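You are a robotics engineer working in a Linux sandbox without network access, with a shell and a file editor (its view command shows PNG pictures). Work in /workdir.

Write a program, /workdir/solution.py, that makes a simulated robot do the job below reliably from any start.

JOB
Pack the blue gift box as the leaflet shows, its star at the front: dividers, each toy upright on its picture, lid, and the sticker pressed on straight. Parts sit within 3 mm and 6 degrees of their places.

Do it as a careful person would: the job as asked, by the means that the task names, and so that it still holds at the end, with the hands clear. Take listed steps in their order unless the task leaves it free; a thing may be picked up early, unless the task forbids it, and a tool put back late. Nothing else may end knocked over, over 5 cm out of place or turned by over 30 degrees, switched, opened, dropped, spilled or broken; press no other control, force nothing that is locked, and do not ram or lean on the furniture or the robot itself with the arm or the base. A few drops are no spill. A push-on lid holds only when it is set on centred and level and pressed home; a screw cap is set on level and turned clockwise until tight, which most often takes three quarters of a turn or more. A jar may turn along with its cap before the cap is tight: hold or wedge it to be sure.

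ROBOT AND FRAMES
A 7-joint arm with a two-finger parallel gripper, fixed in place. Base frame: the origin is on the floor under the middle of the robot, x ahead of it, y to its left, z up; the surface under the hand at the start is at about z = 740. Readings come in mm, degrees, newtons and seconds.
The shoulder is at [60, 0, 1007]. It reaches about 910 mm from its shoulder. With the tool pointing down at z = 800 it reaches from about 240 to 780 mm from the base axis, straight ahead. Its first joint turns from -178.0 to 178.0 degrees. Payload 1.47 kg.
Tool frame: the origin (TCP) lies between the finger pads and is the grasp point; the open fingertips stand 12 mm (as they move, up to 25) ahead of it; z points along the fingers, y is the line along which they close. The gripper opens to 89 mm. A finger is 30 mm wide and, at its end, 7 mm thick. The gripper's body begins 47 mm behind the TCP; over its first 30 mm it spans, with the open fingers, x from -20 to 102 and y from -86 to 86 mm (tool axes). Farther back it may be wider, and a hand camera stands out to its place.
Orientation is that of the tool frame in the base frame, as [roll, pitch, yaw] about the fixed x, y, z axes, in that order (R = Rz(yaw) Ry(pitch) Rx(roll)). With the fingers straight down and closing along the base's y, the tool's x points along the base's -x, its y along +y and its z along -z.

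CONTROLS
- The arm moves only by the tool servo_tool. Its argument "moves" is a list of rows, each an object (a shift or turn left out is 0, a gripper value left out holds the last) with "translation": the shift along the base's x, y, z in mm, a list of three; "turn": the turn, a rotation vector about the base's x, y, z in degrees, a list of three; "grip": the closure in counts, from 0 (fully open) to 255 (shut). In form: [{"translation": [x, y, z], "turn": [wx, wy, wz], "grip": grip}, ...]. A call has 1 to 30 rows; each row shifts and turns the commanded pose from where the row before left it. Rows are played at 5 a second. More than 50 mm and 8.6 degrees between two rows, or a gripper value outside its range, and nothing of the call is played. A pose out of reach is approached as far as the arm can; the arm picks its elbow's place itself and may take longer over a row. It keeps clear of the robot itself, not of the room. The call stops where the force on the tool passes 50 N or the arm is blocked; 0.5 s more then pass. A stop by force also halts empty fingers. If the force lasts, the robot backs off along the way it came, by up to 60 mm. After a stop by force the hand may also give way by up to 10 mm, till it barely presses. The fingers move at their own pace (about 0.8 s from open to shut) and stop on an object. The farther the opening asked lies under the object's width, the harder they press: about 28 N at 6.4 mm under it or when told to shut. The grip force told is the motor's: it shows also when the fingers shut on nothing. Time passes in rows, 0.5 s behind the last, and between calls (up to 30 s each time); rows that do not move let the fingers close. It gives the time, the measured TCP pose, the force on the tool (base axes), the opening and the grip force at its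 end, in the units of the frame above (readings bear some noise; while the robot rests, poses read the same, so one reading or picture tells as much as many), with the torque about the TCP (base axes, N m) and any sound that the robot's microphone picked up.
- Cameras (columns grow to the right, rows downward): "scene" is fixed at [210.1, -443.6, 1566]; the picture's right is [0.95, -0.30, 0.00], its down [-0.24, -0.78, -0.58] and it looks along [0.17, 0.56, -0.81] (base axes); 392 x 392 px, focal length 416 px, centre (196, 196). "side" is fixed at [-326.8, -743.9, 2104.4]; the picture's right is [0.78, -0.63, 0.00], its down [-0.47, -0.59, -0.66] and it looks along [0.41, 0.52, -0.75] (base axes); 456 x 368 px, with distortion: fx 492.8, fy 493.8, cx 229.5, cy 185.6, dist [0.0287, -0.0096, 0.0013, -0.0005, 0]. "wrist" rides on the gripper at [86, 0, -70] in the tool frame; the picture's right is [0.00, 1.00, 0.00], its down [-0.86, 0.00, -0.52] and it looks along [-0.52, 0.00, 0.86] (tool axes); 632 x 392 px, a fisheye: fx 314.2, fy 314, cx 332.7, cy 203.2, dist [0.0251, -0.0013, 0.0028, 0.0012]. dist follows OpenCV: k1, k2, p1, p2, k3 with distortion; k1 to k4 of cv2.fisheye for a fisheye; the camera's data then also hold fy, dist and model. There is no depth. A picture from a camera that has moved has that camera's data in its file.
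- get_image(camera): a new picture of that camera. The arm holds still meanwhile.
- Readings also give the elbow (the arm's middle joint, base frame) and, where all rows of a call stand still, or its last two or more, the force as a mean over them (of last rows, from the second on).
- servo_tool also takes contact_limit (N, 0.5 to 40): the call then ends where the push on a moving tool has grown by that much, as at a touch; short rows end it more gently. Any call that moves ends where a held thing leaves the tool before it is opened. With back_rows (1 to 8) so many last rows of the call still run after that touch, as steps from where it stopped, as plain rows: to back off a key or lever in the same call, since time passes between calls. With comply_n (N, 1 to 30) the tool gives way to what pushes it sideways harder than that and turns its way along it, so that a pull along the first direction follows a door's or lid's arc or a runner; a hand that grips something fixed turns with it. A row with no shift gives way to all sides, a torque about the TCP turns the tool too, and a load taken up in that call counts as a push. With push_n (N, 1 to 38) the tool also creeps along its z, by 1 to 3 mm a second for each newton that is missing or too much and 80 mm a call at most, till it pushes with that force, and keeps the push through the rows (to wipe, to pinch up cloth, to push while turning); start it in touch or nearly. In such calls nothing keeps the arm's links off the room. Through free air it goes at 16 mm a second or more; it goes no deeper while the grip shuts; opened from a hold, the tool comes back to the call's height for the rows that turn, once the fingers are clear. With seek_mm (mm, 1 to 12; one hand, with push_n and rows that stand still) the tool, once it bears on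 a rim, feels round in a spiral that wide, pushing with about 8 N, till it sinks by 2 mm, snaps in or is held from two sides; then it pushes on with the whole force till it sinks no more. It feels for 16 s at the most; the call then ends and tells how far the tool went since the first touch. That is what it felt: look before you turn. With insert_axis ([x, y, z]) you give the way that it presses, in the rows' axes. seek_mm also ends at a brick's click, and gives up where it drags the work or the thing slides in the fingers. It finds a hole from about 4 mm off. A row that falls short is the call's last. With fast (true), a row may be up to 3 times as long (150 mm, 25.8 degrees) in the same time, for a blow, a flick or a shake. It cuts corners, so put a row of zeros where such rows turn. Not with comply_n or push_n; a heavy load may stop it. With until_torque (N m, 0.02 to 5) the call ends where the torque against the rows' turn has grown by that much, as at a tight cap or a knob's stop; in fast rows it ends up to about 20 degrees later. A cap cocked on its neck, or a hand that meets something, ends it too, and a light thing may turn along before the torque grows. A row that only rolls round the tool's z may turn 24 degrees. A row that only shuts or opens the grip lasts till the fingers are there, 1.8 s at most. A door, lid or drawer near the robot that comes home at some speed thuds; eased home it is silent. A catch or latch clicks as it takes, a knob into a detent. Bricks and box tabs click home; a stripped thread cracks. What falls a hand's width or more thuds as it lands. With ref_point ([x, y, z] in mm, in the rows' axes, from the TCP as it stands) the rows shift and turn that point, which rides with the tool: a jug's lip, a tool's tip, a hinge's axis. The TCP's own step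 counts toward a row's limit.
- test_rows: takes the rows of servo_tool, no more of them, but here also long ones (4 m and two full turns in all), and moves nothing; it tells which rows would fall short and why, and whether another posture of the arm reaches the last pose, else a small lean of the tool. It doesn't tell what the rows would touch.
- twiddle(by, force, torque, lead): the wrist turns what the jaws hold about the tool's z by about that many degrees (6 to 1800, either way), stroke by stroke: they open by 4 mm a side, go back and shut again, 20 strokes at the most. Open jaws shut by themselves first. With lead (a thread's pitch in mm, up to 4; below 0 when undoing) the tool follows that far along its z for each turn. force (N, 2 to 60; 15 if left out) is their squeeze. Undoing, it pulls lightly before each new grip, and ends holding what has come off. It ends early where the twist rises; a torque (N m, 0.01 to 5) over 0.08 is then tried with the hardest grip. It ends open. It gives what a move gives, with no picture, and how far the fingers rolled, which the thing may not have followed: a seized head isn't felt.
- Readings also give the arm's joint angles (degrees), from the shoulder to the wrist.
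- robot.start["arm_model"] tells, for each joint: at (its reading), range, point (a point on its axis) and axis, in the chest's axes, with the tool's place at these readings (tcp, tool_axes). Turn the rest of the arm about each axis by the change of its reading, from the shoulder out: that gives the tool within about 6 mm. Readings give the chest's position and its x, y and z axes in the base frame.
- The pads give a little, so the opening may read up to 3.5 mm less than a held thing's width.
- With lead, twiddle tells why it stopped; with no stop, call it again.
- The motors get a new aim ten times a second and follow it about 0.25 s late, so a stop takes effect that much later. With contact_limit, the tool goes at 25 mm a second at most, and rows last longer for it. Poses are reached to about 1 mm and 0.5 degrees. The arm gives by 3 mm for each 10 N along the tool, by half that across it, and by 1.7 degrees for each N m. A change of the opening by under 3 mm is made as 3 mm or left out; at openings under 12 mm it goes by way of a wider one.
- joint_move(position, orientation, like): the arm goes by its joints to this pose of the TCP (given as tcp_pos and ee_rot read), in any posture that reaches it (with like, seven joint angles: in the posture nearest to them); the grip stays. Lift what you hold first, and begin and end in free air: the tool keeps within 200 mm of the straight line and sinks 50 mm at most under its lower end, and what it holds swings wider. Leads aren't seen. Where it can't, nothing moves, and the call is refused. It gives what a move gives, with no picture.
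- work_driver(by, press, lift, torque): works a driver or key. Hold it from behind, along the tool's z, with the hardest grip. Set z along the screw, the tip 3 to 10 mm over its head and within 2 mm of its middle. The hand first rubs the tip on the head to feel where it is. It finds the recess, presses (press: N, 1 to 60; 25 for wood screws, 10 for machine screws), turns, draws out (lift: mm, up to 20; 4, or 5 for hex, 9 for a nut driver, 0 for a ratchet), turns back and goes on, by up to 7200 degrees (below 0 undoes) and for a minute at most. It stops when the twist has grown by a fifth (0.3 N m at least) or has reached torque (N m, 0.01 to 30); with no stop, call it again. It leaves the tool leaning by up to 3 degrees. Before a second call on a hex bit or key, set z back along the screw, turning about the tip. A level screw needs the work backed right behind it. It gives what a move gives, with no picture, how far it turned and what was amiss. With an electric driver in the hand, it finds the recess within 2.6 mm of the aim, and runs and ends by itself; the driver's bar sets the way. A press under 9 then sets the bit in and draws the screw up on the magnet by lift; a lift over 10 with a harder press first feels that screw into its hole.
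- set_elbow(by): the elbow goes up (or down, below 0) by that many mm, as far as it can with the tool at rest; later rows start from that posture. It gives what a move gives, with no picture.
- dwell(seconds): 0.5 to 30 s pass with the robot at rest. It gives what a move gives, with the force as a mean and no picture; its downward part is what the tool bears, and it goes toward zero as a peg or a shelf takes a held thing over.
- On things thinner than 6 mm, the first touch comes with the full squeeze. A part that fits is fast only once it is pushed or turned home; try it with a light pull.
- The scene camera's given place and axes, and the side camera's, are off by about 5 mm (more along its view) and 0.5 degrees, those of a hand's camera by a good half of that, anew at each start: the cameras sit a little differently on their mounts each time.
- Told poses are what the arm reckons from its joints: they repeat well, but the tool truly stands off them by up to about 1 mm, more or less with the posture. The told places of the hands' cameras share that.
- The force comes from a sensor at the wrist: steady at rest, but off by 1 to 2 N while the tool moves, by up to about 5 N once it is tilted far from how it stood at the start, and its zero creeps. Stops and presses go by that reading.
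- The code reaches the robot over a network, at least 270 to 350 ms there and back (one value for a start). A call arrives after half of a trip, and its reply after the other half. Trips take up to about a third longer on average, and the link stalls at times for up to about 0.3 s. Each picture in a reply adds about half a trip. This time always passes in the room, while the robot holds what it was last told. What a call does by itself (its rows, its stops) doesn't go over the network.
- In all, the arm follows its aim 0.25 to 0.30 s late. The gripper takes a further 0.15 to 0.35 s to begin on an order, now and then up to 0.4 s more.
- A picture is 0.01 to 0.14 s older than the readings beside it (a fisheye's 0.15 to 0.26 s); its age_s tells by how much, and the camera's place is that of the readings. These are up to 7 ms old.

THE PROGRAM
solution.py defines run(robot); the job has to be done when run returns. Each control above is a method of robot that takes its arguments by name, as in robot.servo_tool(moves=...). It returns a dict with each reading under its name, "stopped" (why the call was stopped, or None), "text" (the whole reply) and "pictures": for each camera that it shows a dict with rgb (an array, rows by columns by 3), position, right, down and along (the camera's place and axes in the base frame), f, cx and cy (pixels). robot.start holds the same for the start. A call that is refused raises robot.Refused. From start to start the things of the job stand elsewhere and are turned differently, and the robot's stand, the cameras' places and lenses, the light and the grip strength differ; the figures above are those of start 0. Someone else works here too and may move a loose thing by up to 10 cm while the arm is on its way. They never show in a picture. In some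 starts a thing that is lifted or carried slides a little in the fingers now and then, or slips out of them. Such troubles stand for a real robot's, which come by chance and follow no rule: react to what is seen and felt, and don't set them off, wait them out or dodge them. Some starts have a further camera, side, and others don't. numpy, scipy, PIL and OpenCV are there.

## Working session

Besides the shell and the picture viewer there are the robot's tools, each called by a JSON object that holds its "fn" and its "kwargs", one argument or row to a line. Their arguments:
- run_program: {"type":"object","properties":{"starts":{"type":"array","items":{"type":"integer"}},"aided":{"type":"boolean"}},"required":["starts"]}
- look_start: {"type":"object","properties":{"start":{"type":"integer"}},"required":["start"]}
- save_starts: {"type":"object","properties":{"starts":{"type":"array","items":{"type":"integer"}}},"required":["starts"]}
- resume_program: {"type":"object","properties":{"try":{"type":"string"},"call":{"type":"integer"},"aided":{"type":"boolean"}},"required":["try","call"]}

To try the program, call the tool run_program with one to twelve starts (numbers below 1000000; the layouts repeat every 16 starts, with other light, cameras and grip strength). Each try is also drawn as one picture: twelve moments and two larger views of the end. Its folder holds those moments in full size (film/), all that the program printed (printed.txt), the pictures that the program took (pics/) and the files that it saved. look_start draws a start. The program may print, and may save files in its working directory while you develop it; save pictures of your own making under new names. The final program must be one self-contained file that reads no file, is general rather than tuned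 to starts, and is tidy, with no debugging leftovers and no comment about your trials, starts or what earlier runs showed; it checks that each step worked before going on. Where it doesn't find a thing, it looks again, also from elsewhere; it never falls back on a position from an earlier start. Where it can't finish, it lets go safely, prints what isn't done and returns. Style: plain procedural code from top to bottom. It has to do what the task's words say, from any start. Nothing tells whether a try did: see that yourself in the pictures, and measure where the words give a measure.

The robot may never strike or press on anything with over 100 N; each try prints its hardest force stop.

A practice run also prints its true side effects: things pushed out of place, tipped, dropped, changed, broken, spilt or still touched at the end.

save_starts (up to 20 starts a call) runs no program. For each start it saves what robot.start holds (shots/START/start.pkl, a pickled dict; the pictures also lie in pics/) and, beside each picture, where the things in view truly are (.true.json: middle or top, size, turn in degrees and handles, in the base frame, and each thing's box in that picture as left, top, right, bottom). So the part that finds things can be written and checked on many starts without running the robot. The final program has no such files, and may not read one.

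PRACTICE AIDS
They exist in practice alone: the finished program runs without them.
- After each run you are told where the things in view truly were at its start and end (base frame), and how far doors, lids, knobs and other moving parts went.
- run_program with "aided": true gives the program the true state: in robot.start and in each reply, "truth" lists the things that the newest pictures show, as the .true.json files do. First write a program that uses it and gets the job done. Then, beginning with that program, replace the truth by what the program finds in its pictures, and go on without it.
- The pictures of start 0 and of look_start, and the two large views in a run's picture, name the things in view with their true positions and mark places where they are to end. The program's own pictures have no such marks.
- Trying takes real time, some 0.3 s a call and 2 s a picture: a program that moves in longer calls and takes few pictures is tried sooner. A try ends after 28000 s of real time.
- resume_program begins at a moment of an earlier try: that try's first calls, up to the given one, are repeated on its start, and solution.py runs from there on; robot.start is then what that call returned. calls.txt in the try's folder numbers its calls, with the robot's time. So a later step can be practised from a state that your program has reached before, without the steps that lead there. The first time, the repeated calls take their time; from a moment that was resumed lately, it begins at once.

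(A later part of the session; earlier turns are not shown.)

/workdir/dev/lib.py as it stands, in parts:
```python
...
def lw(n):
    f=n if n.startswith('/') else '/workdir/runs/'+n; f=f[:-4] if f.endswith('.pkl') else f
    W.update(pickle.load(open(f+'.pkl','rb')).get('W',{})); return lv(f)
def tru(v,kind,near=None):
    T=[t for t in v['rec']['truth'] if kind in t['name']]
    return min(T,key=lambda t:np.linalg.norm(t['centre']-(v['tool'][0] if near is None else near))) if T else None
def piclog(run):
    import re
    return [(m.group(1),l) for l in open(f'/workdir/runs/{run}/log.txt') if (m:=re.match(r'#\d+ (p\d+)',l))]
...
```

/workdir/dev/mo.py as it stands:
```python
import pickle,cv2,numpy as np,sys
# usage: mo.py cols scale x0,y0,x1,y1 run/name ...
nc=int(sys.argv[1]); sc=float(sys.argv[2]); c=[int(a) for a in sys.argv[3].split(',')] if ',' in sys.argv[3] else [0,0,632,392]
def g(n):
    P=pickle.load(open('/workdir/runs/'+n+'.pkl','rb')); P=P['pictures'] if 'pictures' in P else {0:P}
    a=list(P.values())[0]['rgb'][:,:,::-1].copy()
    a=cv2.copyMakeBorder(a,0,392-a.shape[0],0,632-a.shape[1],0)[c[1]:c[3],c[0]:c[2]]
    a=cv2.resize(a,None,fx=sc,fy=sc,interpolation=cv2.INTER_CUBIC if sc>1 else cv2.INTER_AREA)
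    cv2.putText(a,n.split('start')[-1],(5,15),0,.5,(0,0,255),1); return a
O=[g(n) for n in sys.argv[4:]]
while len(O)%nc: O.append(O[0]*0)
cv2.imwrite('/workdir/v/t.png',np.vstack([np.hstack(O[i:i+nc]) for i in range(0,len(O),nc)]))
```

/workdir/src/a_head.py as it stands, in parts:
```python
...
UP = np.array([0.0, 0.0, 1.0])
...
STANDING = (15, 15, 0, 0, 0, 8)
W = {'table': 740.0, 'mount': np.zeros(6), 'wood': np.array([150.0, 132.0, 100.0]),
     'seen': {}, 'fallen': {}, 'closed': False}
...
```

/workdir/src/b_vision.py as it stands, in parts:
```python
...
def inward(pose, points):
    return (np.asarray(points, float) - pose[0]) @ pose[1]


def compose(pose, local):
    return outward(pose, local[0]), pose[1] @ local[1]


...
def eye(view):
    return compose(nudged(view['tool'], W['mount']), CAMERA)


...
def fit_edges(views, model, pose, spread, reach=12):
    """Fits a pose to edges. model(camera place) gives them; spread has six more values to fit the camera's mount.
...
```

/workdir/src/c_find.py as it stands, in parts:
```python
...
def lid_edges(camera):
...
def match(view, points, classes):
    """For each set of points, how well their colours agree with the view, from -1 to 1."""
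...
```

{"fn": "run_program", "kwargs": {
  "starts": [5,6,10,11,13],
  "aided": true
}}

```text
start 5: the program ran to its end; ended at 745 s after 385 calls; force stops 0; side effects: none; picture: runs/030_start5/film.png
truly, at the start (base frame, mm): toy gift box middle [467.0, 298.0, 771.0], turned 27.0 degrees; long divider middle [336.0, 545.0, 763.0], turned -82.0 degrees; short divider middle [303.0, 541.0, 763.0], turned -82.0 degrees; long divider middle [404.0, 555.0, 763.0], turned -82.0 degrees; short divider middle [370.0, 550.0, 763.0], turned -82.0 degrees; wooden skittle middle [311.0, 49.0, 766.0], turned -20.0 degrees; wooden tree middle [563.0, 131.0, 766.0], turned 25.0 degrees; wooden rocket middle [424.0, -237.0, 766.0], turned 57.0 degrees; wooden bell middle [440.0, -128.0, 766.0], turned 49.0 degrees; wooden lighthouse middle [408.0, -48.0, 766.0], turned -63.0 degrees; wooden toadstool middle [353.0, -79.0, 766.0], turned 5.0 degrees; wooden drum middle [401.0, 49.0, 763.0], turned 157.0 degrees; wooden cupcake middle [302.0, 319.0, 766.0], turned 172.0 degrees; wooden tower middle [611.0, -121.0, 766.0], turned -111.0 degrees; ribboned lid middle [550.0, 531.0, 762.0], turned 85.0 degrees; gift sticker middle [509.0, 1.0, 816.0], turned -77.0 degrees
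truly, at the end (base frame, mm): toy gift box middle [443.0, 327.0, 771.0], turned 38.0 degrees; long divider middle [336.0, 545.0, 763.0], turned -82.0 degrees; short divider middle [303.0, 541.0, 763.0], turned -82.0 degrees; long divider middle [404.0, 555.0, 763.0], turned -82.0 degrees; short divider middle [370.0, 550.0, 763.0], turned -82.0 degrees; wooden skittle middle [311.0, 49.0, 766.0], turned -20.0 degrees; wooden tree middle [563.0, 131.0, 766.0], turned 25.0 degrees; wooden rocket middle [424.0, -237.0, 766.0], turned 57.0 degrees; wooden bell middle [440.0, -128.0, 766.0], turned 49.0 degrees; wooden lighthouse middle [408.0, -48.0, 766.0], turned -63.0 degrees; wooden toadstool middle [353.0, -79.0, 766.0], turned 5.0 degrees; wooden drum middle [401.0, 49.0, 763.0], turned 157.0 degrees; wooden cupcake middle [302.0, 319.0, 766.0], turned 172.0 degrees; wooden tower middle [611.0, -121.0, 766.0], turned -111.0 degrees; ribboned lid middle [443.0, 327.0, 806.0], turned 38.0 degrees; gift sticker middle [601.0, 208.0, 740.0], turned 38.0 degrees
table 739.8 [ 2.  -1.   2.8 -0.1 -0.3  0.1]
T 51 the fingers missed the lid
T 162 the lid is not right down
T 206 the lid is not right down
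T 250 the lid is not right down
T 294 the lid is not right down
T 338 the lid is not right down
T 382 the lid is not right down
GAVE UP the lid is not right down
cpu 23 pics 25

start 6: the program ran to its end; ended at 257 s after 132 calls; force stops 0; side effects: none; picture: runs/030_start6/film.png
truly, at the start (base frame, mm): toy gift box middle [519.0, 231.0, 771.0], turned 179.0 degrees; long divider middle [394.0, 547.0, 763.0], turned -96.0 degrees; short divider middle [360.0, 551.0, 763.0], turned -96.0 degrees; long divider middle [461.0, 540.0, 763.0], turned -96.0 degrees; short divider middle [428.0, 543.0, 763.0], turned -96.0 degrees; wooden skittle middle [498.0, 93.0, 766.0], turned 59.0 degrees; wooden tree middle [448.0, -113.0, 766.0], turned 117.0 degrees; wooden rocket middle [654.0, 242.0, 766.0], turned -61.0 degrees; wooden bell middle [365.0, 170.0, 766.0], turned -152.0 degrees; wooden lighthouse middle [625.0, -72.0, 766.0], turned -131.0 degrees; wooden toadstool middle [387.0, 339.0, 766.0], turned 131.0 degrees; wooden drum middle [418.0, 33.0, 763.0], turned 119.0 degrees; wooden cupcake middle [529.0, 372.0, 766.0], turned 85.0 degrees; wooden tower middle [355.0, 37.0, 766.0], turned 40.0 degrees; ribboned lid middle [592.0, 531.0, 762.0], turned -87.0 degrees; gift sticker middle [621.0, 28.0, 816.0], turned -88.0 degrees
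truly, at the end (base frame, mm): toy gift box middle [521.0, 234.0, 771.0], turned 179.0 degrees; long divider middle [394.0, 547.0, 763.0], turned -96.0 degrees; short divider middle [360.0, 551.0, 763.0], turned -96.0 degrees; long divider middle [461.0, 540.0, 763.0], turned -96.0 degrees; short divider middle [428.0, 543.0, 763.0], turned -96.0 degrees; wooden skittle middle [498.0, 93.0, 766.0], turned 59.0 degrees; wooden tree middle [448.0, -113.0, 766.0], turned 117.0 degrees; wooden rocket middle [654.0, 242.0, 766.0], turned -61.0 degrees; wooden bell middle [365.0, 170.0, 766.0], turned -152.0 degrees; wooden lighthouse middle [625.0, -72.0, 766.0], turned -131.0 degrees; wooden toadstool middle [387.0, 339.0, 766.0], turned 131.0 degrees; wooden drum middle [418.0, 33.0, 763.0], turned 119.0 degrees; wooden cupcake middle [529.0, 372.0, 766.0], turned 85.0 degrees; wooden tower middle [355.0, 37.0, 766.0], turned 40.0 degrees; ribboned lid middle [521.0, 234.0, 806.0], turned 179.0 degrees; gift sticker middle [468.0, 282.0, 805.0], turned 179.0 degrees
table 739.1 [-1.4  1.8  1.  -0.1 -0.4 -0.2]
sticker true [ 0.5 -0.5] 0 [805.0, 806.0] lid [784.0, 829.0] flip 0 lays [[0.8, -0.2], [1.3, 0.3]]
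cpu 19 pics 20

start 10: the program ran to its end; ended at 271 s after 142 calls; force stops 0; side effects: none; picture: runs/030_start10/film.png
truly, at the start (base frame, mm): toy gift box middle [327.0, 506.0, 771.0], turned 53.0 degrees; long divider middle [2.0, 618.0, 763.0], turned -55.0 degrees; short divider middle [-25.0, 598.0, 763.0], turned -55.0 degrees; long divider middle [58.0, 657.0, 763.0], turned -55.0 degrees; short divider middle [30.0, 637.0, 763.0], turned -55.0 degrees; wooden skittle middle [455.0, 76.0, 766.0], turned 45.0 degrees; wooden tree middle [571.0, 207.0, 766.0], turned -154.0 degrees; wooden rocket middle [460.0, 415.0, 766.0], turned -117.0 degrees; wooden bell middle [403.0, 314.0, 766.0], turned -69.0 degrees; wooden lighthouse middle [483.0, 352.0, 766.0], turned 127.0 degrees; wooden toadstool middle [274.0, 340.0, 766.0], turned -173.0 degrees; wooden drum middle [108.0, 407.0, 763.0], turned -103.0 degrees; wooden cupcake middle [330.0, 266.0, 766.0], turned -22.0 degrees; wooden tower middle [436.0, 247.0, 766.0], turned -173.0 degrees; ribboned lid middle [150.0, 739.0, 762.0], turned -45.0 degrees; gift sticker middle [596.0, 446.0, 816.0], turned -66.0 degrees
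truly, at the end (base frame, mm): toy gift box middle [334.0, 508.0, 771.0], turned 54.0 degrees; long divider middle [2.0, 618.0, 763.0], turned -55.0 degrees; short divider middle [-25.0, 598.0, 763.0], turned -55.0 degrees; long divider middle [58.0, 657.0, 763.0], turned -55.0 degrees; short divider middle [30.0, 637.0, 763.0], turned -55.0 degrees; wooden skittle middle [455.0, 76.0, 766.0], turned 45.0 degrees; wooden tree middle [571.0, 207.0, 766.0], turned -154.0 degrees; wooden rocket middle [460.0, 415.0, 766.0], turned -117.0 degrees; wooden bell middle [403.0, 314.0, 766.0], turned -69.0 degrees; wooden lighthouse middle [483.0, 352.0, 766.0], turned 127.0 degrees; wooden toadstool middle [274.0, 340.0, 766.0], turned -173.0 degrees; wooden drum middle [108.0, 407.0, 763.0], turned -103.0 degrees; wooden cupcake middle [330.0, 266.0, 766.0], turned -22.0 degrees; wooden tower middle [436.0, 247.0, 766.0], turned -173.0 degrees; ribboned lid middle [334.0, 508.0, 806.0], turned -126.0 degrees; gift sticker middle [403.0, 523.0, 805.0], turned 54.0 degrees
table 739.9 [-2.9  0.9  4.3 -0.1 -0.1 -0.4]
sticker true [0.4 0.8] 1 [805.0, 805.0] lid [784.0, 829.0] flip 180 lays [[1.7, 0.0], [-0.1, 0.6], [-0.2, -0.2]]
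cpu 19 pics 22

start 11: the program ran to its end; ended at 266 s after 133 calls; force stops 0; side effects: none; picture: runs/030_start11/film.png
truly, at the start (base frame, mm): toy gift box middle [270.0, 491.0, 771.0], turned 59.0 degrees; long divider middle [-12.0, 574.0, 763.0], turned -46.0 degrees; short divider middle [-37.0, 550.0, 763.0], turned -46.0 degrees; long divider middle [37.0, 620.0, 763.0], turned -46.0 degrees; short divider middle [12.0, 597.0, 763.0], turned -46.0 degrees; wooden skittle middle [142.0, 405.0, 766.0], turned 48.0 degrees; wooden tree middle [449.0, 295.0, 766.0], turned -93.0 degrees; wooden rocket middle [366.0, 199.0, 766.0], turned -135.0 degrees; wooden bell middle [446.0, 49.0, 766.0], turned 159.0 degrees; wooden lighthouse middle [453.0, 396.0, 766.0], turned 23.0 degrees; wooden toadstool middle [191.0, 339.0, 766.0], turned 101.0 degrees; wooden drum middle [350.0, 315.0, 763.0], turned -21.0 degrees; wooden cupcake middle [69.0, 471.0, 766.0], turned 167.0 degrees; wooden tower middle [540.0, 253.0, 766.0], turned -28.0 degrees; ribboned lid middle [155.0, 671.0, 762.0], turned -45.0 degrees; gift sticker middle [536.0, 325.0, 816.0], turned -50.0 degrees
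truly, at the end (base frame, mm): toy gift box middle [271.0, 493.0, 771.0], turned 59.0 degrees; long divider middle [-12.0, 574.0, 763.0], turned -46.0 degrees; short divider middle [-37.0, 550.0, 763.0], turned -46.0 degrees; long divider middle [37.0, 620.0, 763.0], turned -46.0 degrees; short divider middle [12.0, 597.0, 763.0], turned -46.0 degrees; wooden skittle middle [142.0, 405.0, 766.0], turned 48.0 degrees; wooden tree middle [449.0, 295.0, 766.0], turned -93.0 degrees; wooden rocket middle [366.0, 199.0, 766.0], turned -135.0 degrees; wooden bell middle [446.0, 49.0, 766.0], turned 159.0 degrees; wooden lighthouse middle [453.0, 396.0, 766.0], turned 23.0 degrees; wooden toadstool middle [191.0, 339.0, 766.0], turned 101.0 degrees; wooden drum middle [350.0, 315.0, 763.0], turned -21.0 degrees; wooden cupcake middle [69.0, 471.0, 766.0], turned 167.0 degrees; wooden tower middle [540.0, 253.0, 766.0], turned -28.0 degrees; ribboned lid middle [271.0, 493.0, 806.0], turned -121.0 degrees; gift sticker middle [337.0, 515.0, 805.0], turned 59.0 degrees
table 740.1 [ 0.8 -0.3 -3.2  0.  -0.6  0.2]
sticker true [-0.2  1.7] 0 [805.0, 805.0] lid [784.0, 829.0] flip 180 lays [[-0.0, -1.2], [-0.1, 2.2]]
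cpu 19 pics 20

start 13: the program ran to its end; ended at 262 s after 133 calls; force stops 0; side effects: none; picture: runs/030_start13/film.png
truly, at the start (base frame, mm): toy gift box middle [286.0, 537.0, 771.0], turned 44.0 degrees; long divider middle [33.0, 543.0, 763.0], turned -43.0 degrees; short divider middle [10.0, 518.0, 763.0], turned -43.0 degrees; long divider middle [79.0, 593.0, 763.0], turned -43.0 degrees; short divider middle [56.0, 568.0, 763.0], turned -43.0 degrees; wooden skittle middle [358.0, 306.0, 766.0], turned -52.0 degrees; wooden tree middle [538.0, 307.0, 766.0], turned -19.0 degrees; wooden rocket middle [269.0, 336.0, 766.0], turned -1.0 degrees; wooden bell middle [470.0, 278.0, 766.0], turned -95.0 degrees; wooden lighthouse middle [222.0, 635.0, 766.0], turned 43.0 degrees; wooden toadstool middle [299.0, 216.0, 766.0], turned -40.0 degrees; wooden drum middle [95.0, 436.0, 763.0], turned -35.0 degrees; wooden cupcake middle [473.0, 182.0, 766.0], turned 99.0 degrees; wooden tower middle [383.0, 450.0, 766.0], turned -86.0 degrees; ribboned lid middle [112.0, 735.0, 762.0], turned -43.0 degrees; gift sticker middle [540.0, 411.0, 816.0], turned -30.0 degrees
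truly, at the end (base frame, mm): toy gift box middle [286.0, 542.0, 771.0], turned 46.0 degrees; long divider middle [33.0, 543.0, 763.0], turned -43.0 degrees; short divider middle [10.0, 518.0, 763.0], turned -43.0 degrees; long divider middle [79.0, 593.0, 763.0], turned -43.0 degrees; short divider middle [56.0, 568.0, 763.0], turned -43.0 degrees; wooden skittle middle [358.0, 306.0, 766.0], turned -52.0 degrees; wooden tree middle [538.0, 307.0, 766.0], turned -19.0 degrees; wooden rocket middle [269.0, 336.0, 766.0], turned -1.0 degrees; wooden bell middle [470.0, 278.0, 766.0], turned -95.0 degrees; wooden lighthouse middle [222.0, 635.0, 766.0], turned 43.0 degrees; wooden toadstool middle [299.0, 216.0, 766.0], turned -40.0 degrees; wooden drum middle [95.0, 436.0, 763.0], turned -35.0 degrees; wooden cupcake middle [473.0, 182.0, 766.0], turned 99.0 degrees; wooden tower middle [383.0, 450.0, 766.0], turned -86.0 degrees; ribboned lid middle [286.0, 542.0, 806.0], turned -135.0 degrees; gift sticker middle [357.0, 546.0, 805.0], turned 45.0 degrees
table 740.9 [-4.   3.4  1.4  0.1 -0.1 -0. ]
sticker true [1.3 1.1] 2 [805.0, 806.0] lid [784.0, 829.0] flip 180 lays [[-0.4, 0.9], [0.0, -0.2]]
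cpu 19 pics 20
```

```bash
cd /workdir; grep -n "" runs/030_start5/log.txt | sed -E 's/ q \[[^]]*\]//; s/ +/ /g; s/\[ /[/g' | awk -F: '($1>=58 && $1<=80) || ($1>=125 && $1<=175)' | grep -v "swing<" | cut -c1-170; cd dev; python3 mo.py 3 0.8 0 030_start5/p019 030_start5/p020 030_start5/p021 030_start5/p022 030_start5/p023 030_start5/p024
```

```text
58: refit box [467.8 298.7 739.8] [0. 0. 27.1] d [0.2 -0.1 0. ] q 1.00 TRUE [467.0, 298.0, 771.0] 27.0 tilt 0
59: #44 88s grip<open_to<locate [504.5, 324.0, 922.1] F [0.1, -0.2, 0.1] w 36.1
61: #46 92s move<travel<locate [546.6, 523.0, 903.8] F [0.2, -0.2, 0.3] w 36.1
62:#47 p013 locate<close_lid 
63: refit lid [551. 531.5 740.4] [0. 0. 85.1] d [-0.5 1.7 0. ] q 0.99 TRUE [550.0, 531.0, 762.0] 85.0 tilt 0
64: #48 95s move<travel<take [551.1, 529.3, 852.5] F [0.1, -0.2, 0.0] w 36.1
65: #49 96s move<take<close_lid [550.9, 529.1, 820.3] F [0.9, -0.8, -0.1] w 36.1
66: #50 98s move<take<close_lid [550.8, 529.4, 792.8] F [0.1, -0.3, 0.1] w 36.1
67: #51 100s grip<take<close_lid [550.7, 529.3, 792.5] F [0.1, -0.1, 0.2] w 0.0
68:TROUBLE the fingers missed the lid
69: #52 102s grip<let_go<free_hand [550.7, 529.3, 792.5] F [-0.2, -0.2, 0.0] w 9.9
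70: #53 103s move<lift<let_go [550.6, 529.1, 820.2] F [0.0, -0.3, -0.2] w 9.9
71: #54 104s move<lift<let_go [550.6, 529.2, 869.9] F [-0.5, 0.4, -0.4] w 9.9
72: #55 107s grip<open_to<locate [551.0, 529.3, 870.4] F [-0.1, -0.2, 0.3] w 88.9
73: #56 108s move<lift<travel [540.1, 518.0, 929.3] F [-0.2, 0.1, -0.3] w 88.9
75: #58 111s move<travel<locate [504.7, 323.9, 923.3] F [-0.2, 0.0, 0.1] w 88.9
76:#59 p014 locate<find_box<close_lid 
77: refit box [468. 298.4 739.8] [0. 0. 27.] d [0.1 -0.3 0. ] q 0.87 TRUE [467.0, 298.0, 771.0] 27.0 tilt 0
78: #60 114s grip<open_to<locate [504.6, 323.9, 922.3] F [0.0, -0.3, 0.2] w 36.5
80: #62 118s move<travel<locate [546.8, 524.6, 903.6] F [0.1, -0.3, -0.4] w 36.5
125: #98 181s move<lift<travel [467.4, 297.3, 930.3] F [-0.1, -0.1, 0.0] w 31.9
127: #100 185s move<travel<locate [500.1, -2.1, 925.2] F [0.0, 0.0, 0.3] w 31.9
128:#101 p021 locate<peel_sticker<lay_sticker 
129: refit sticker [510.4 -0.1 815.3] [0. 0. -76.6] d [0.1 0.4 0. ] q 1.00 TRUE [509.0, 1.0, 816.0] -77.0 tilt 0
130: #102 187s grip<open_to<peel_sticker [500.0, -2.1, 925.3] F [-0.1, 0.1, 0.1] w 17.9
131: #103 189s move<peel_sticker<lay_sticker [456.8, -13.0, 873.0] F [0.0, -0.8, 1.1] w 17.9
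132: #104 192s move<peel_sticker<lay_sticker [455.9, -12.7, 830.5] F [-0.2, -0.8, 1.3] w 17.9
133: #105 196s peel_sticker<lay_sticker [480.0, -7.3, 837.3] F [-2.9, -0.9, 1.7] w 18.2
134: #106 198s grip<peel_sticker<lay_sticker [480.9, -7.7, 836.8] F [-0.1, -0.9, 1.4] w 0.4
135: #107 201s move<peel_sticker<lay_sticker [473.2, -9.9, 868.5] F [0.1, -1.0, 1.0] w 0.4
136: #108 204s peel_sticker<lay_sticker [485.5, -6.7, 949.5] F [0.2, -0.7, 0.1] w 0.4
137:#109 p022 peel_sticker<lay_sticker 
138: refit sticker None d None q 0.00 TRUE [491.0, -6.0, 910.0] -76.0 tilt 80
140: #111 209s move<travel<locate [529.2, 294.9, 904.9] F [0.1, -0.4, 0.3] w 0.4
141:#112 p023 locate<lay_sticker HELD gift sticker [0.1 0. 40.5] tilt 80 w 0.4
142: refit box [467.6 299.1 739.8] [0. 0. 27.2] d [0. 0.8 0. ] q 0.82 TRUE [467.0, 299.0, 771.0] 27.0 tilt 0
143: #113 211s move<lay_sticker [528.4, 295.7, 880.6] F [-0.1, -0.3, 0.1] w 0.4
144: #114 218s lay_sticker [543.9, 269.3, 842.9] F [0.7, -1.1, 0.6] w 0.4
145: #115 219s lay_sticker [543.6, 268.5, 836.1] F [0.6, -0.1, 0.4] w 0.4
146:#116 p024 lay_sticker HELD gift sticker [0.4 -17.8 24.5] tilt 4 w 0.4
147: refit free end [535.2 280.8 805. ] [0. 0. 26.8] d [-1.3 -0.2 0. ] q 0.79 TRUE [534.0, 288.0, 815.0] 27.0 tilt 4
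148: #117 221s grip<lay_sticker [543.6, 268.5, 836.2] F [0.2, -0.6, 0.2] w 17.9
149: #118 224s lay_sticker [545.3, 267.7, 830.0] F [0.3, -0.9, 1.8] w 17.9 STOP 10: the force on the tool changed b
150: #119 226s grip<let_go<lay_sticker [543.7, 267.8, 829.6] F [0.2, -1.0, 1.4] w 39.5
151: #120 227s move<lift<let_go [544.6, 267.8, 857.1] F [0.1, -0.1, 0.0] w 39.9
152: #121 229s move<lift<let_go [544.0, 267.7, 907.0] F [-0.2, -0.1, -0.5] w 39.9
153: #122 230s grip<open_to<press [544.1, 267.7, 907.2] F [0.1, -0.2, -0.1] w 0.0
154: #123 232s move<travel<press [520.2, 296.1, 854.1] F [0.5, -0.4, 0.8] w 0.0
155: #124 234s move<press<press_sticker [519.9, 296.4, 831.6] F [-0.1, -0.1, 0.1] w 0.0
156: #125 237s move<press<press_sticker [520.1, 296.6, 829.9] F [-0.9, -0.4, 2.0] w 0.0 STOP 12: the force on the tool changed b
157: #126 238s move<lift<press [519.9, 296.4, 853.4] F [-0.1, 0.0, 0.2] w 0.0
158: press 0.5
159: #127 239s move<travel<press [526.3, 284.7, 853.2] F [0.3, 0.0, -0.1] w 0.0
160: #128 241s move<press<press_sticker [526.2, 284.5, 831.6] F [0.1, -0.3, 0.2] w 0.0
161: #129 244s move<press<press_sticker [526.8, 284.8, 829.9] F [-0.8, -0.7, 2.2] w 0.0 STOP 12: the force on the tool changed b
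162: #130 245s move<lift<press [526.2, 284.2, 852.7] F [0.0, -0.2, 0.0] w 0.0
163: press 0.5
164: #131 246s move<travel<press [533.2, 272.1, 853.4] F [-0.2, -0.2, -0.2] w 0.0
165: #132 248s move<press<press_sticker [532.8, 271.6, 831.7] F [0.1, 0.1, 0.0] w 0.0
166: #133 252s move<press<press_sticker [533.1, 271.7, 819.9] F [0.2, 0.1, 0.1] w 0.0
167: #134 253s move<lift<press [533.3, 272.1, 855.8] F [0.3, 0.1, 0.2] w 0.0
168: press -9.5
169: #135 254s move<travel<press [539.0, 260.7, 853.8] F [0.0, -0.1, -0.1] w 0.0
170: #136 256s move<press<press_sticker [538.9, 259.8, 831.7] F [0.3, -0.1, 0.2] w 0.0
171: #137 259s move<press<press_sticker [539.3, 259.8, 821.1] F [0.1, 0.0, 0.4] w 0.0
172: #138 260s move<lift<press [539.2, 260.0, 854.4] F [-0.1, -0.2, 0.3] w 0.0
173: press -8.3
174: #139 262s move<travel<press [533.7, 301.8, 854.4] F [0.1, -0.4, 0.3] w 0.0
175: #140 265s move<press<press_sticker [532.8, 302.4, 832.4] F [-0.2, -0.4, 0.1] w 0.0
```

View /workdir/v/t.png

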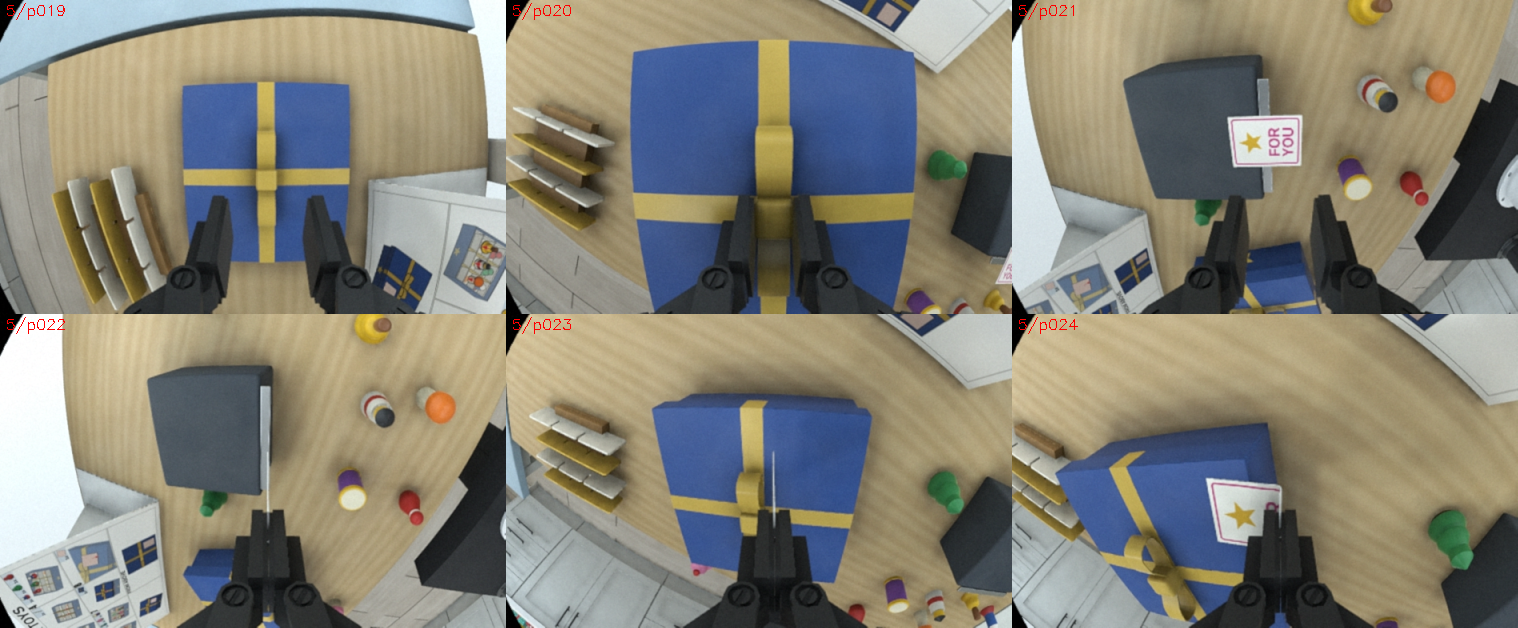

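```bash
cd /workdir/dev; cat > t11.py <<'E'
from lib import *
import re
def closed(cam):
    rows=lid_edges(cam-43*UP); rows=rows[rows[:,2]>1]
    return rows+np.append(43*UP,np.zeros(7))
def place(box): return compose(box,(np.array([53,-47,65.2]),np.eye(3)))
for r in sorted(glob.glob('/workdir/runs/0[23][90]_start*')):
    r=r.split('/')[-1]
    if r<'029': continue
    L=piclog(r)
    for n,l in L:
        if re.match(r'#\d+ p\d+ (lay_sticker|locate<press_sticker)',l):
            v=lw(f'{r}/{n}'); box=W['seen']['box']; out=f'{r} {n} flip {W["flip"]} '
            t=tru(v,'lid'); s=tru(v,'sticker')
            kind=free_end_edges if 'lay_' in l else sticker_edges
            p,qs,_=fit_edges([v],kind,place(box),STANDING,16)
            out+=f'abs {inward(place(box),p[0])[:2].round(1)} q{qs:.2f} | '
            for m,sp in ((box_edges,STANDING),(closed,STANDING)):
                b,q,d=fit_edges([v],m,box,sp,16)
                out+=f'rel {inward(place(b),p[0])[:2].round(1)} q{q:.2f} boxerr {((b[0]-t["centre"])@b[1])[:2].round(1)} | '
            if 'press' in l: out+=f'TRUE {((np.array(s["centre"])-t["centre"])@b[1]-[53,-47,0])[:2].round(1)}'
            print(out)
E
python3 t11.py; cd ..; grep -h -A3 "p[0-9]* fit_divider" runs/025_start*/log.txt | grep "refit box" | sed -E 's/ +/ /g' | cut -c1-140
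```

```text
029_start10 p018 flip 180 abs [-1.5  0. ] q0.79 | rel [0.9 0. ] q0.61 boxerr [-1.8  0.4] | rel [ 1. -0.] q0.79 boxerr [-1.9  0.4] | 
029_start10 p019 flip 180 abs [6.7 2.7] q0.10 | rel [-1.7 13.6] q0.97 boxerr [-0.4 -0.4] | rel [-1.5 13.6] q0.98 boxerr [-0.7 -0.4] | TRUE [ 1.7 -0.6]
029_start10 p020 flip 180 abs [9.6 3.2] q0.20 | rel [ 1.  13.9] q0.97 boxerr [-0.3 -0.4] | rel [ 1.4 14. ] q0.97 boxerr [-0.7 -0.5] | TRUE [ 1.7 -0.7]
029_start11 p018 flip 180 abs [ 0.2 -0.8] q0.78 | rel [ 1.8 -0.7] q0.66 boxerr [-1.9  0.8] | rel [ 2.  -0.7] q0.83 boxerr [-2.1  0.8] | 
029_start5 p018 flip 180 abs [1.2 0.4] q0.79 | rel [5.2 1.1] q0.46 boxerr [-2.2 -0.1] | rel [5.2 1.1] q0.61 boxerr [-2.2 -0.1] | 
029_start5 p019 flip 180 abs [5.8 4.3] q0.07 | rel [-5. 16.] q0.90 boxerr [ 1.3 -1.3] | rel [-4.4 16. ] q0.87 boxerr [ 0.7 -1.4] | TRUE [ 1.1 -0.7]
029_start5 p020 flip 180 abs [10.8  2.9] q0.18 | rel [ 0.4 14.3] q0.88 boxerr [ 0.9 -1.4] | rel [ 1.2 14.2] q0.83 boxerr [-0.1 -1.4] | TRUE [ 1.  -0.9]
029_start6 p018 flip 0 abs [ 1.1 -0.2] q0.95 | rel [1.7 0.3] q0.97 boxerr [-0.3  0.2] | rel [1.7 0.3] q0.97 boxerr [-0.3  0.2] | 
029_start6 p019 flip 0 abs [-6.1  6.5] q0.23 | rel [-5.7 14.1] q0.14 boxerr [37.8 -1.7] | rel [-5.7 14.1] q0.14 boxerr [37.8 -1.7] | TRUE [1.3 1.7]
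029_start6 p022 flip 0 abs [0.5 0.9] q0.13 | rel [-5.2  7.9] q0.22 boxerr [43.2 -2.9] | rel [-4.6 -7.2] q0.09 boxerr [38.5  4.2] | TRUE [-4.1 -4.1]
029_start6 p029 flip 0 abs [-11.7   2.4] q0.50 | rel [14.4  9.2] q0.19 boxerr [11.7 -2.5] | rel [14.3  9.2] q0.25 boxerr [11.7 -2.5] | TRUE [0.6 0.9]
029_start6 p036 flip 0 abs [0.2 4. ] q0.29 | rel [-5.3 11.1] q0.23 boxerr [43.  -2.8] | rel [-5.  -3.7] q0.10 boxerr [38.8  4. ] | TRUE [-4. -4.]
029_start6 p037 flip 0 abs [0.1 0.3] q0.17 | rel [-5.1  7.3] q0.23 boxerr [42.8 -2.7] | rel [-4.7 -7.6] q0.09 boxerr [38.2  4.2] | TRUE [-4.1 -4.1]
029_start6 p038 flip 0 abs [ 7.8 -0.1] q0.35 | rel [ 2.  -3.2] q0.18 boxerr [61.4 -4.4] | rel [ 2.  -3.2] q0.18 boxerr [61.4 -4.4] | TRUE [-2.9 -2.5]
029_start6 p041 flip 0 abs [-1.6  6.8] q0.45 | rel [-5.6 10.3] q0.20 boxerr [63.7 -2.7] | rel [-5.5 10.3] q0.20 boxerr [63.6 -2.7] | TRUE [0.  0.6]
029_start6 p054 flip 0 abs [-1.1  6.2] q0.52 | rel [-5.   9.1] q0.21 boxerr [63.3 -2.7] | rel [-5.   9.1] q0.22 boxerr [63.2 -2.7] | TRUE [-0.2  0.3]
029_start6 p055 flip 0 abs [-1.1  6.1] q0.56 | rel [-4.9  9.1] q0.22 boxerr [63.2 -2.8] | rel [-5.  9.] q0.22 boxerr [63.2 -2.8] | TRUE [-0.2  0.3]
030_start10 p018 flip 180 abs [1.7 0. ] q0.82 | rel [3.2 0.5] q0.63 boxerr [-1.9  0.4] | rel [3.3 0.5] q0.80 boxerr [-2.   0.3] | 
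030_start10 p020 flip 180 abs [-0.1  0.6] q0.82 | rel [1.8 0.7] q0.63 boxerr [-1.8 -0.1] | rel [1.9 0.7] q0.79 boxerr [-1.9 -0.1] | 
030_start10 p021 flip 180 abs [ 5.  -0.4] q0.77 | rel [-0.6  0. ] q0.96 boxerr [ 0. -0.] | rel [ 0. -0.] q0.90 boxerr [-0.7 -0. ] | TRUE [-0.1  0.2]
030_start11 p018 flip 180 abs [-0.  -1.2] q0.86 | rel [ 1.8 -0.9] q0.68 boxerr [-1.   1.2] | rel [ 1.9 -0.9] q0.86 boxerr [-1.2  1.2] | 
030_start11 p019 flip 180 abs [3.8 1.9] q1.00 | rel [-0.1  2.2] q0.97 boxerr [0.5 0.7] | rel [0.1 2.2] q0.97 boxerr [0.3 0.7] | TRUE [-0.4  1.5]
030_start13 p018 flip 180 abs [-0.4  0.9] q0.95 | rel [0.2 0.4] q0.75 boxerr [ 0.1 -1.1] | rel [0.6 0.4] q0.92 boxerr [-0.2 -1.1] | 
030_start13 p019 flip 180 abs [4.7 5.8] q1.00 | rel [ 0.  -0.2] q0.98 boxerr [ 0.5 -1.1] | rel [ 0.2 -0.2] q0.99 boxerr [ 0.4 -1. ] | TRUE [-0.2 -0.7]
030_start5 p024 flip 180 abs [-1.3 -0.2] q0.79 | rel [ -8.6 -38.6] q0.44 boxerr [11.   0.4] | rel [  4.1 -38.6] q0.82 boxerr [-1.3  0.6] | 
030_start6 p018 flip 0 abs [ 0.8 -0.2] q0.82 | rel [1.4 0.7] q0.95 boxerr [-0.3  0.5] | rel [1.4 0.7] q0.95 boxerr [-0.3  0.5] | 
030_start6 p019 flip 0 abs [-1.7 -2.7] q1.00 | rel [1.3 0.3] q0.97 boxerr [-0.3 -0.2] | rel [1.3 0.3] q0.97 boxerr [-0.3 -0.2] | TRUE [1.  0.1]
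 refit box [478.3 164.1 740.2] [ 0. 0. -88.9] d [-1.2 0.2 0. ] q 1.00 TRUE [479.0, 164.0, 771.0] -89.0 tilt 0
 refit box [478.3 165.7 740.2] [ 0. 0. -89.] d [-1.4 -0.8 0. ] q 0.96 TRUE [479.0, 166.0, 771.0] -89.0 tilt 0
 refit box [479.9 165.1 740.2] [ 0. 0. -89.] d [0.4 1.4 0. ] q 0.89 TRUE [480.0, 166.0, 771.0] -89.0 tilt 0
 refit box [480.8 164.9 740.2] [ 0. 0. -89.1] d [-0.5 1.2 0. ] q 0.94 TRUE [481.0, 165.0, 771.0] -89.0 tilt 0
 refit box [249.8 547.2 739.9] [ 0. 0. -50.6] d [-2. 0.4 0. ] q 0.99 TRUE [250.0, 547.0, 771.0] -51.0 tilt 0
 refit box [248.6 550.3 739.9] [ 0. 0. -50.5] d [-2.1 -0.4 0. ] q 0.97 TRUE [249.0, 550.0, 771.0] -51.0 tilt 0
 refit box [250.4 552.2 739.9] [ 0. 0. -49.9] d [0.1 2.2 0. ] q 0.82 TRUE [250.0, 552.0, 771.0] -50.0 tilt 0
 refit box [252.7 554.3 739.9] [ 0. 0. -50.1] d [-0.5 2.3 0. ] q 0.99 TRUE [253.0, 554.0, 771.0] -50.0 tilt 0
```

```bash
cd /workdir/dev; python3 mo.py 3 2.6 230,150,430,310 030_start11/p018 030_start13/p018 030_start10/p020 028_start2/p017 028_start2/p018 028_start2/p019; cd ..; for r in 11 13 10; do grep -n "lay_sticker" runs/030_start$r/log.txt | sed -E 's/ q \[[^]]*\]//; s/ +/ /g; s/\[ /[/g' | tail -8 | cut -c1-150; done
```

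```text
107:#84 p017 locate<lay_sticker HELD gift sticker [-0.5 -0.6 42.1] tilt 80 w 0.4
109: #85 168s move<lay_sticker [322.3, 520.4, 881.2] F [-0.4, 0.3, 0.7] w 0.4
110: #86 175s lay_sticker [347.3, 505.4, 843.5] F [-0.2, 0.3, 0.8] w 0.4
111: #87 176s lay_sticker [348.0, 504.1, 837.4] F [-0.5, -0.3, 1.5] w 0.4
112:#88 p018 lay_sticker HELD gift sticker [-0.1 -18.8 27.2] tilt 0 w 0.4
114: #89 179s grip<lay_sticker [348.1, 504.1, 837.3] F [-0.2, 0.2, 0.7] w 18.1
115: #90 182s lay_sticker [348.5, 503.8, 830.6] F [-0.3, -0.6, 2.2] w 18.1 STOP 10: the force on the tool changed b
116: #91 183s grip<let_go<lay_sticker [348.4, 503.9, 830.5] F [-0.4, 0.2, 0.7] w 40.9
107:#84 p017 locate<lay_sticker HELD gift sticker [-0.7 -0.6 43. ] tilt 80 w 0.4
109: #85 161s move<lay_sticker [347.1, 549.8, 882.6] F [0.0, 0.2, -0.3] w 0.4
110: #86 169s lay_sticker [367.3, 528.6, 844.5] F [0.2, 0.8, -0.2] w 0.4
111: #87 170s lay_sticker [368.4, 528.1, 838.8] F [0.3, 0.8, 1.0] w 0.4
112:#88 p018 lay_sticker HELD gift sticker [-1. -18.2 28.4] tilt 0 w 0.4
114: #89 172s grip<lay_sticker [368.3, 527.7, 837.5] F [-0.1, 0.1, -0.2] w 18.1
115: #90 176s lay_sticker [368.6, 528.1, 831.7] F [0.3, -0.4, 1.1] w 18.1 STOP 11: the force on the tool changed b
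116: #91 177s grip<let_go<lay_sticker [368.7, 527.1, 830.4] F [-0.1, -0.1, 0.0] w 40.7
118:#93 p019 locate<lay_sticker HELD gift sticker [1.1 0. 41.2] tilt 80 w 0.4
120: #94 179s move<lay_sticker [385.7, 526.4, 880.8] F [0.3, 0.4, -0.5] w 0.4
121: #95 185s lay_sticker [410.5, 509.3, 843.4] F [0.3, 0.4, -0.2] w 0.4
122: #96 187s lay_sticker [410.6, 508.6, 837.1] F [0.5, 0.6, -0.3] w 0.4
123:#97 p020 lay_sticker HELD gift sticker [1.4 -17.8 25.5] tilt 0 w 0.4
125: #98 189s grip<lay_sticker [410.6, 508.6, 837.1] F [0.5, 0.3, -0.2] w 18.0
126: #99 192s lay_sticker [411.7, 509.3, 830.6] F [0.3, 0.1, 1.0] w 18.0 STOP 10: the force on the tool changed b
127: #100 194s grip<let_go<lay_sticker [411.0, 507.8, 830.7] F [0.4, -0.1, -0.6] w 40.0
```

View /workdir/v/t.png

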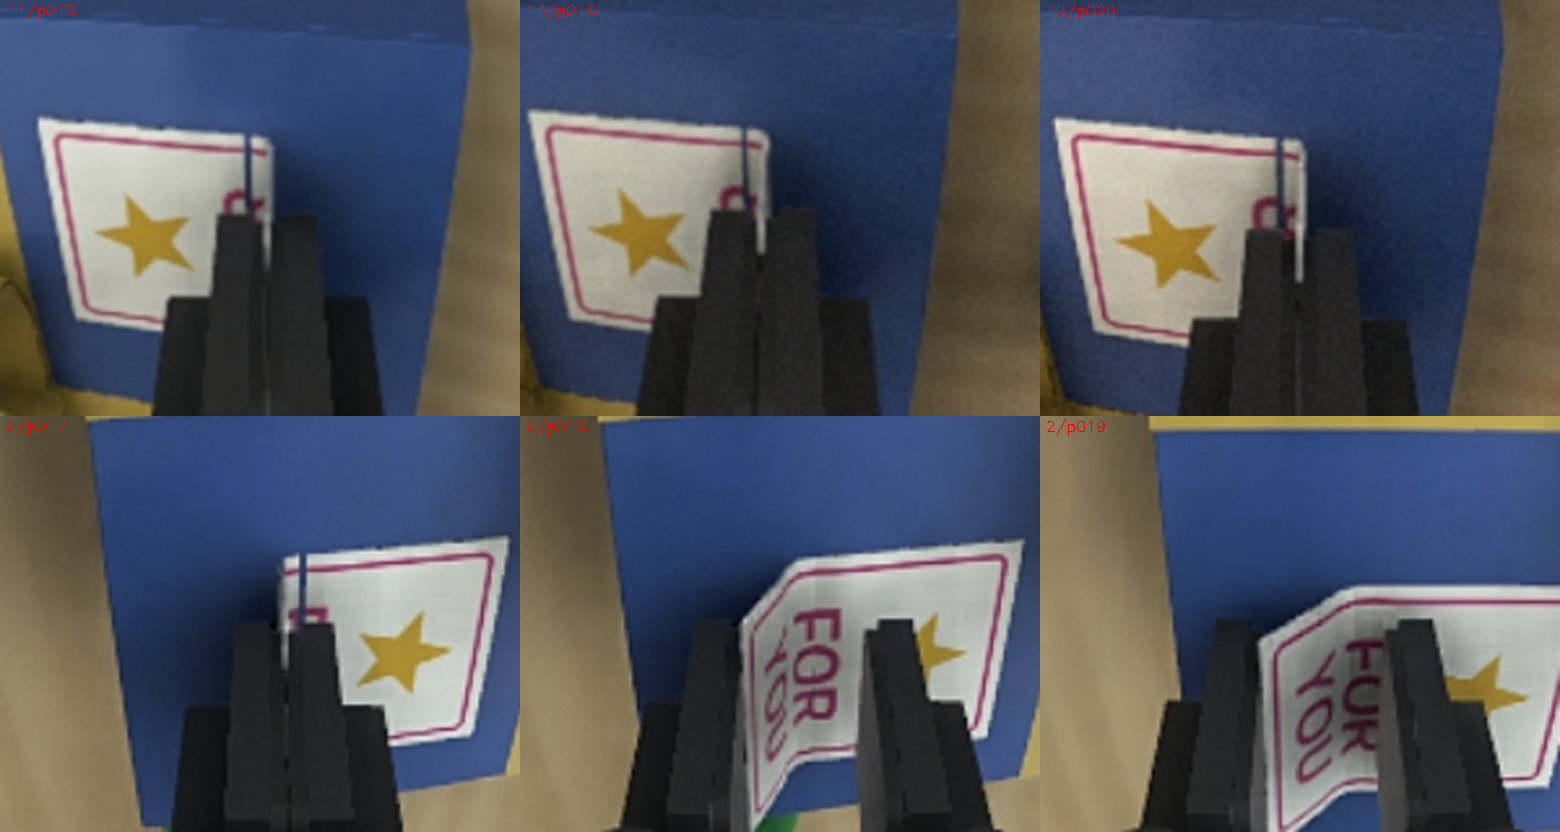

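```bash
cd /workdir/dev; cat > t12.py <<'E'
from lib import *
import re
def mk(dl,dr,low=False):
    def closed(cam):
        rows=lid_edges(cam-43*UP); rows=rows[rows[:,2]>1].copy()
        rib=(abs(rows[:,0])<91)&(abs(rows[:,1])<82)
        rows[:,2]+=43+dl+dr*rib
        return rows
    return closed
P=[]
for r in ('029_start5','029_start6','029_start10','029_start11','030_start6','030_start10','030_start11','030_start13'):
    L=piclog(r)
    for k,(n,l) in enumerate(L):
        if re.match(r'#\d+ p\d+ lay_sticker',l):
            a=lw(f'{r}/{L[k-1][0]}'); b=lw(f'{r}/{n}'); P.append((r,a,b,dict(W)))
for dl,dr in ((0,0),(0.5,0),(1,0),(0,1),(0.5,0.5),(0.5,1),(1,0.5),(1.5,0)):
    o=[];Q=[]
    for r,a,b,w in P:
        W.update(w); m=mk(dl,dr)
        A,qa,_=fit_edges([a],m,W['seen']['box'],STANDING,16); B,qb,_=fit_edges([b],m,W['seen']['box'],STANDING,16)
        o.append(inward(A,B[0])[0]); Q.append((qa,qb))
    print(dl,dr,np.round(o,1),np.mean(Q,0),np.min(Q,0))
E
python3 t12.py
```

```text
0 0 [-3.  -0.5 -1.9 -1.3 -0.5 -1.2 -1.5 -1.4 -0.8] [0.96 0.84] [0.75 0.61]
0.5 0 [-2.3 -0.5 -1.1 -0.6 -0.6 -0.4 -0.8 -0.6 -0.2] [0.99 0.92] [0.96 0.7 ]
1 0 [-1.4 -0.5 -0.3  0.1 -0.6  0.2 -0.2 -0.1  0.2] [0.99 0.94] [0.95 0.87]
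0 1 [-2.  -0.6 -1.1 -0.7 -0.7 -0.6 -0.9 -0.8 -0.5] [0.99 0.93] [0.99 0.66]
0.5 0.5 [-1.8 -0.6 -0.7 -0.3 -0.6 -0.2 -0.5 -0.4 -0.1] [1.   0.95] [0.99 0.76]
0.5 1 [-1.3 -0.7 -0.7 -0.3 -0.7 -0.2 -0.5 -0.4  0.2] [0.99 0.95] [0.99 0.88]
1 0.5 [-0.9 -0.7 -0.3  0.1 -0.7  0.2 -0.1 -0.1  0.6] [0.99 0.94] [0.97 0.8 ]
1.5 0 [-0.5 -0.6  0.1  0.4 -0.6  0.6  0.3  0.3  0.9] [0.95 0.85] [0.84 0.72]
```

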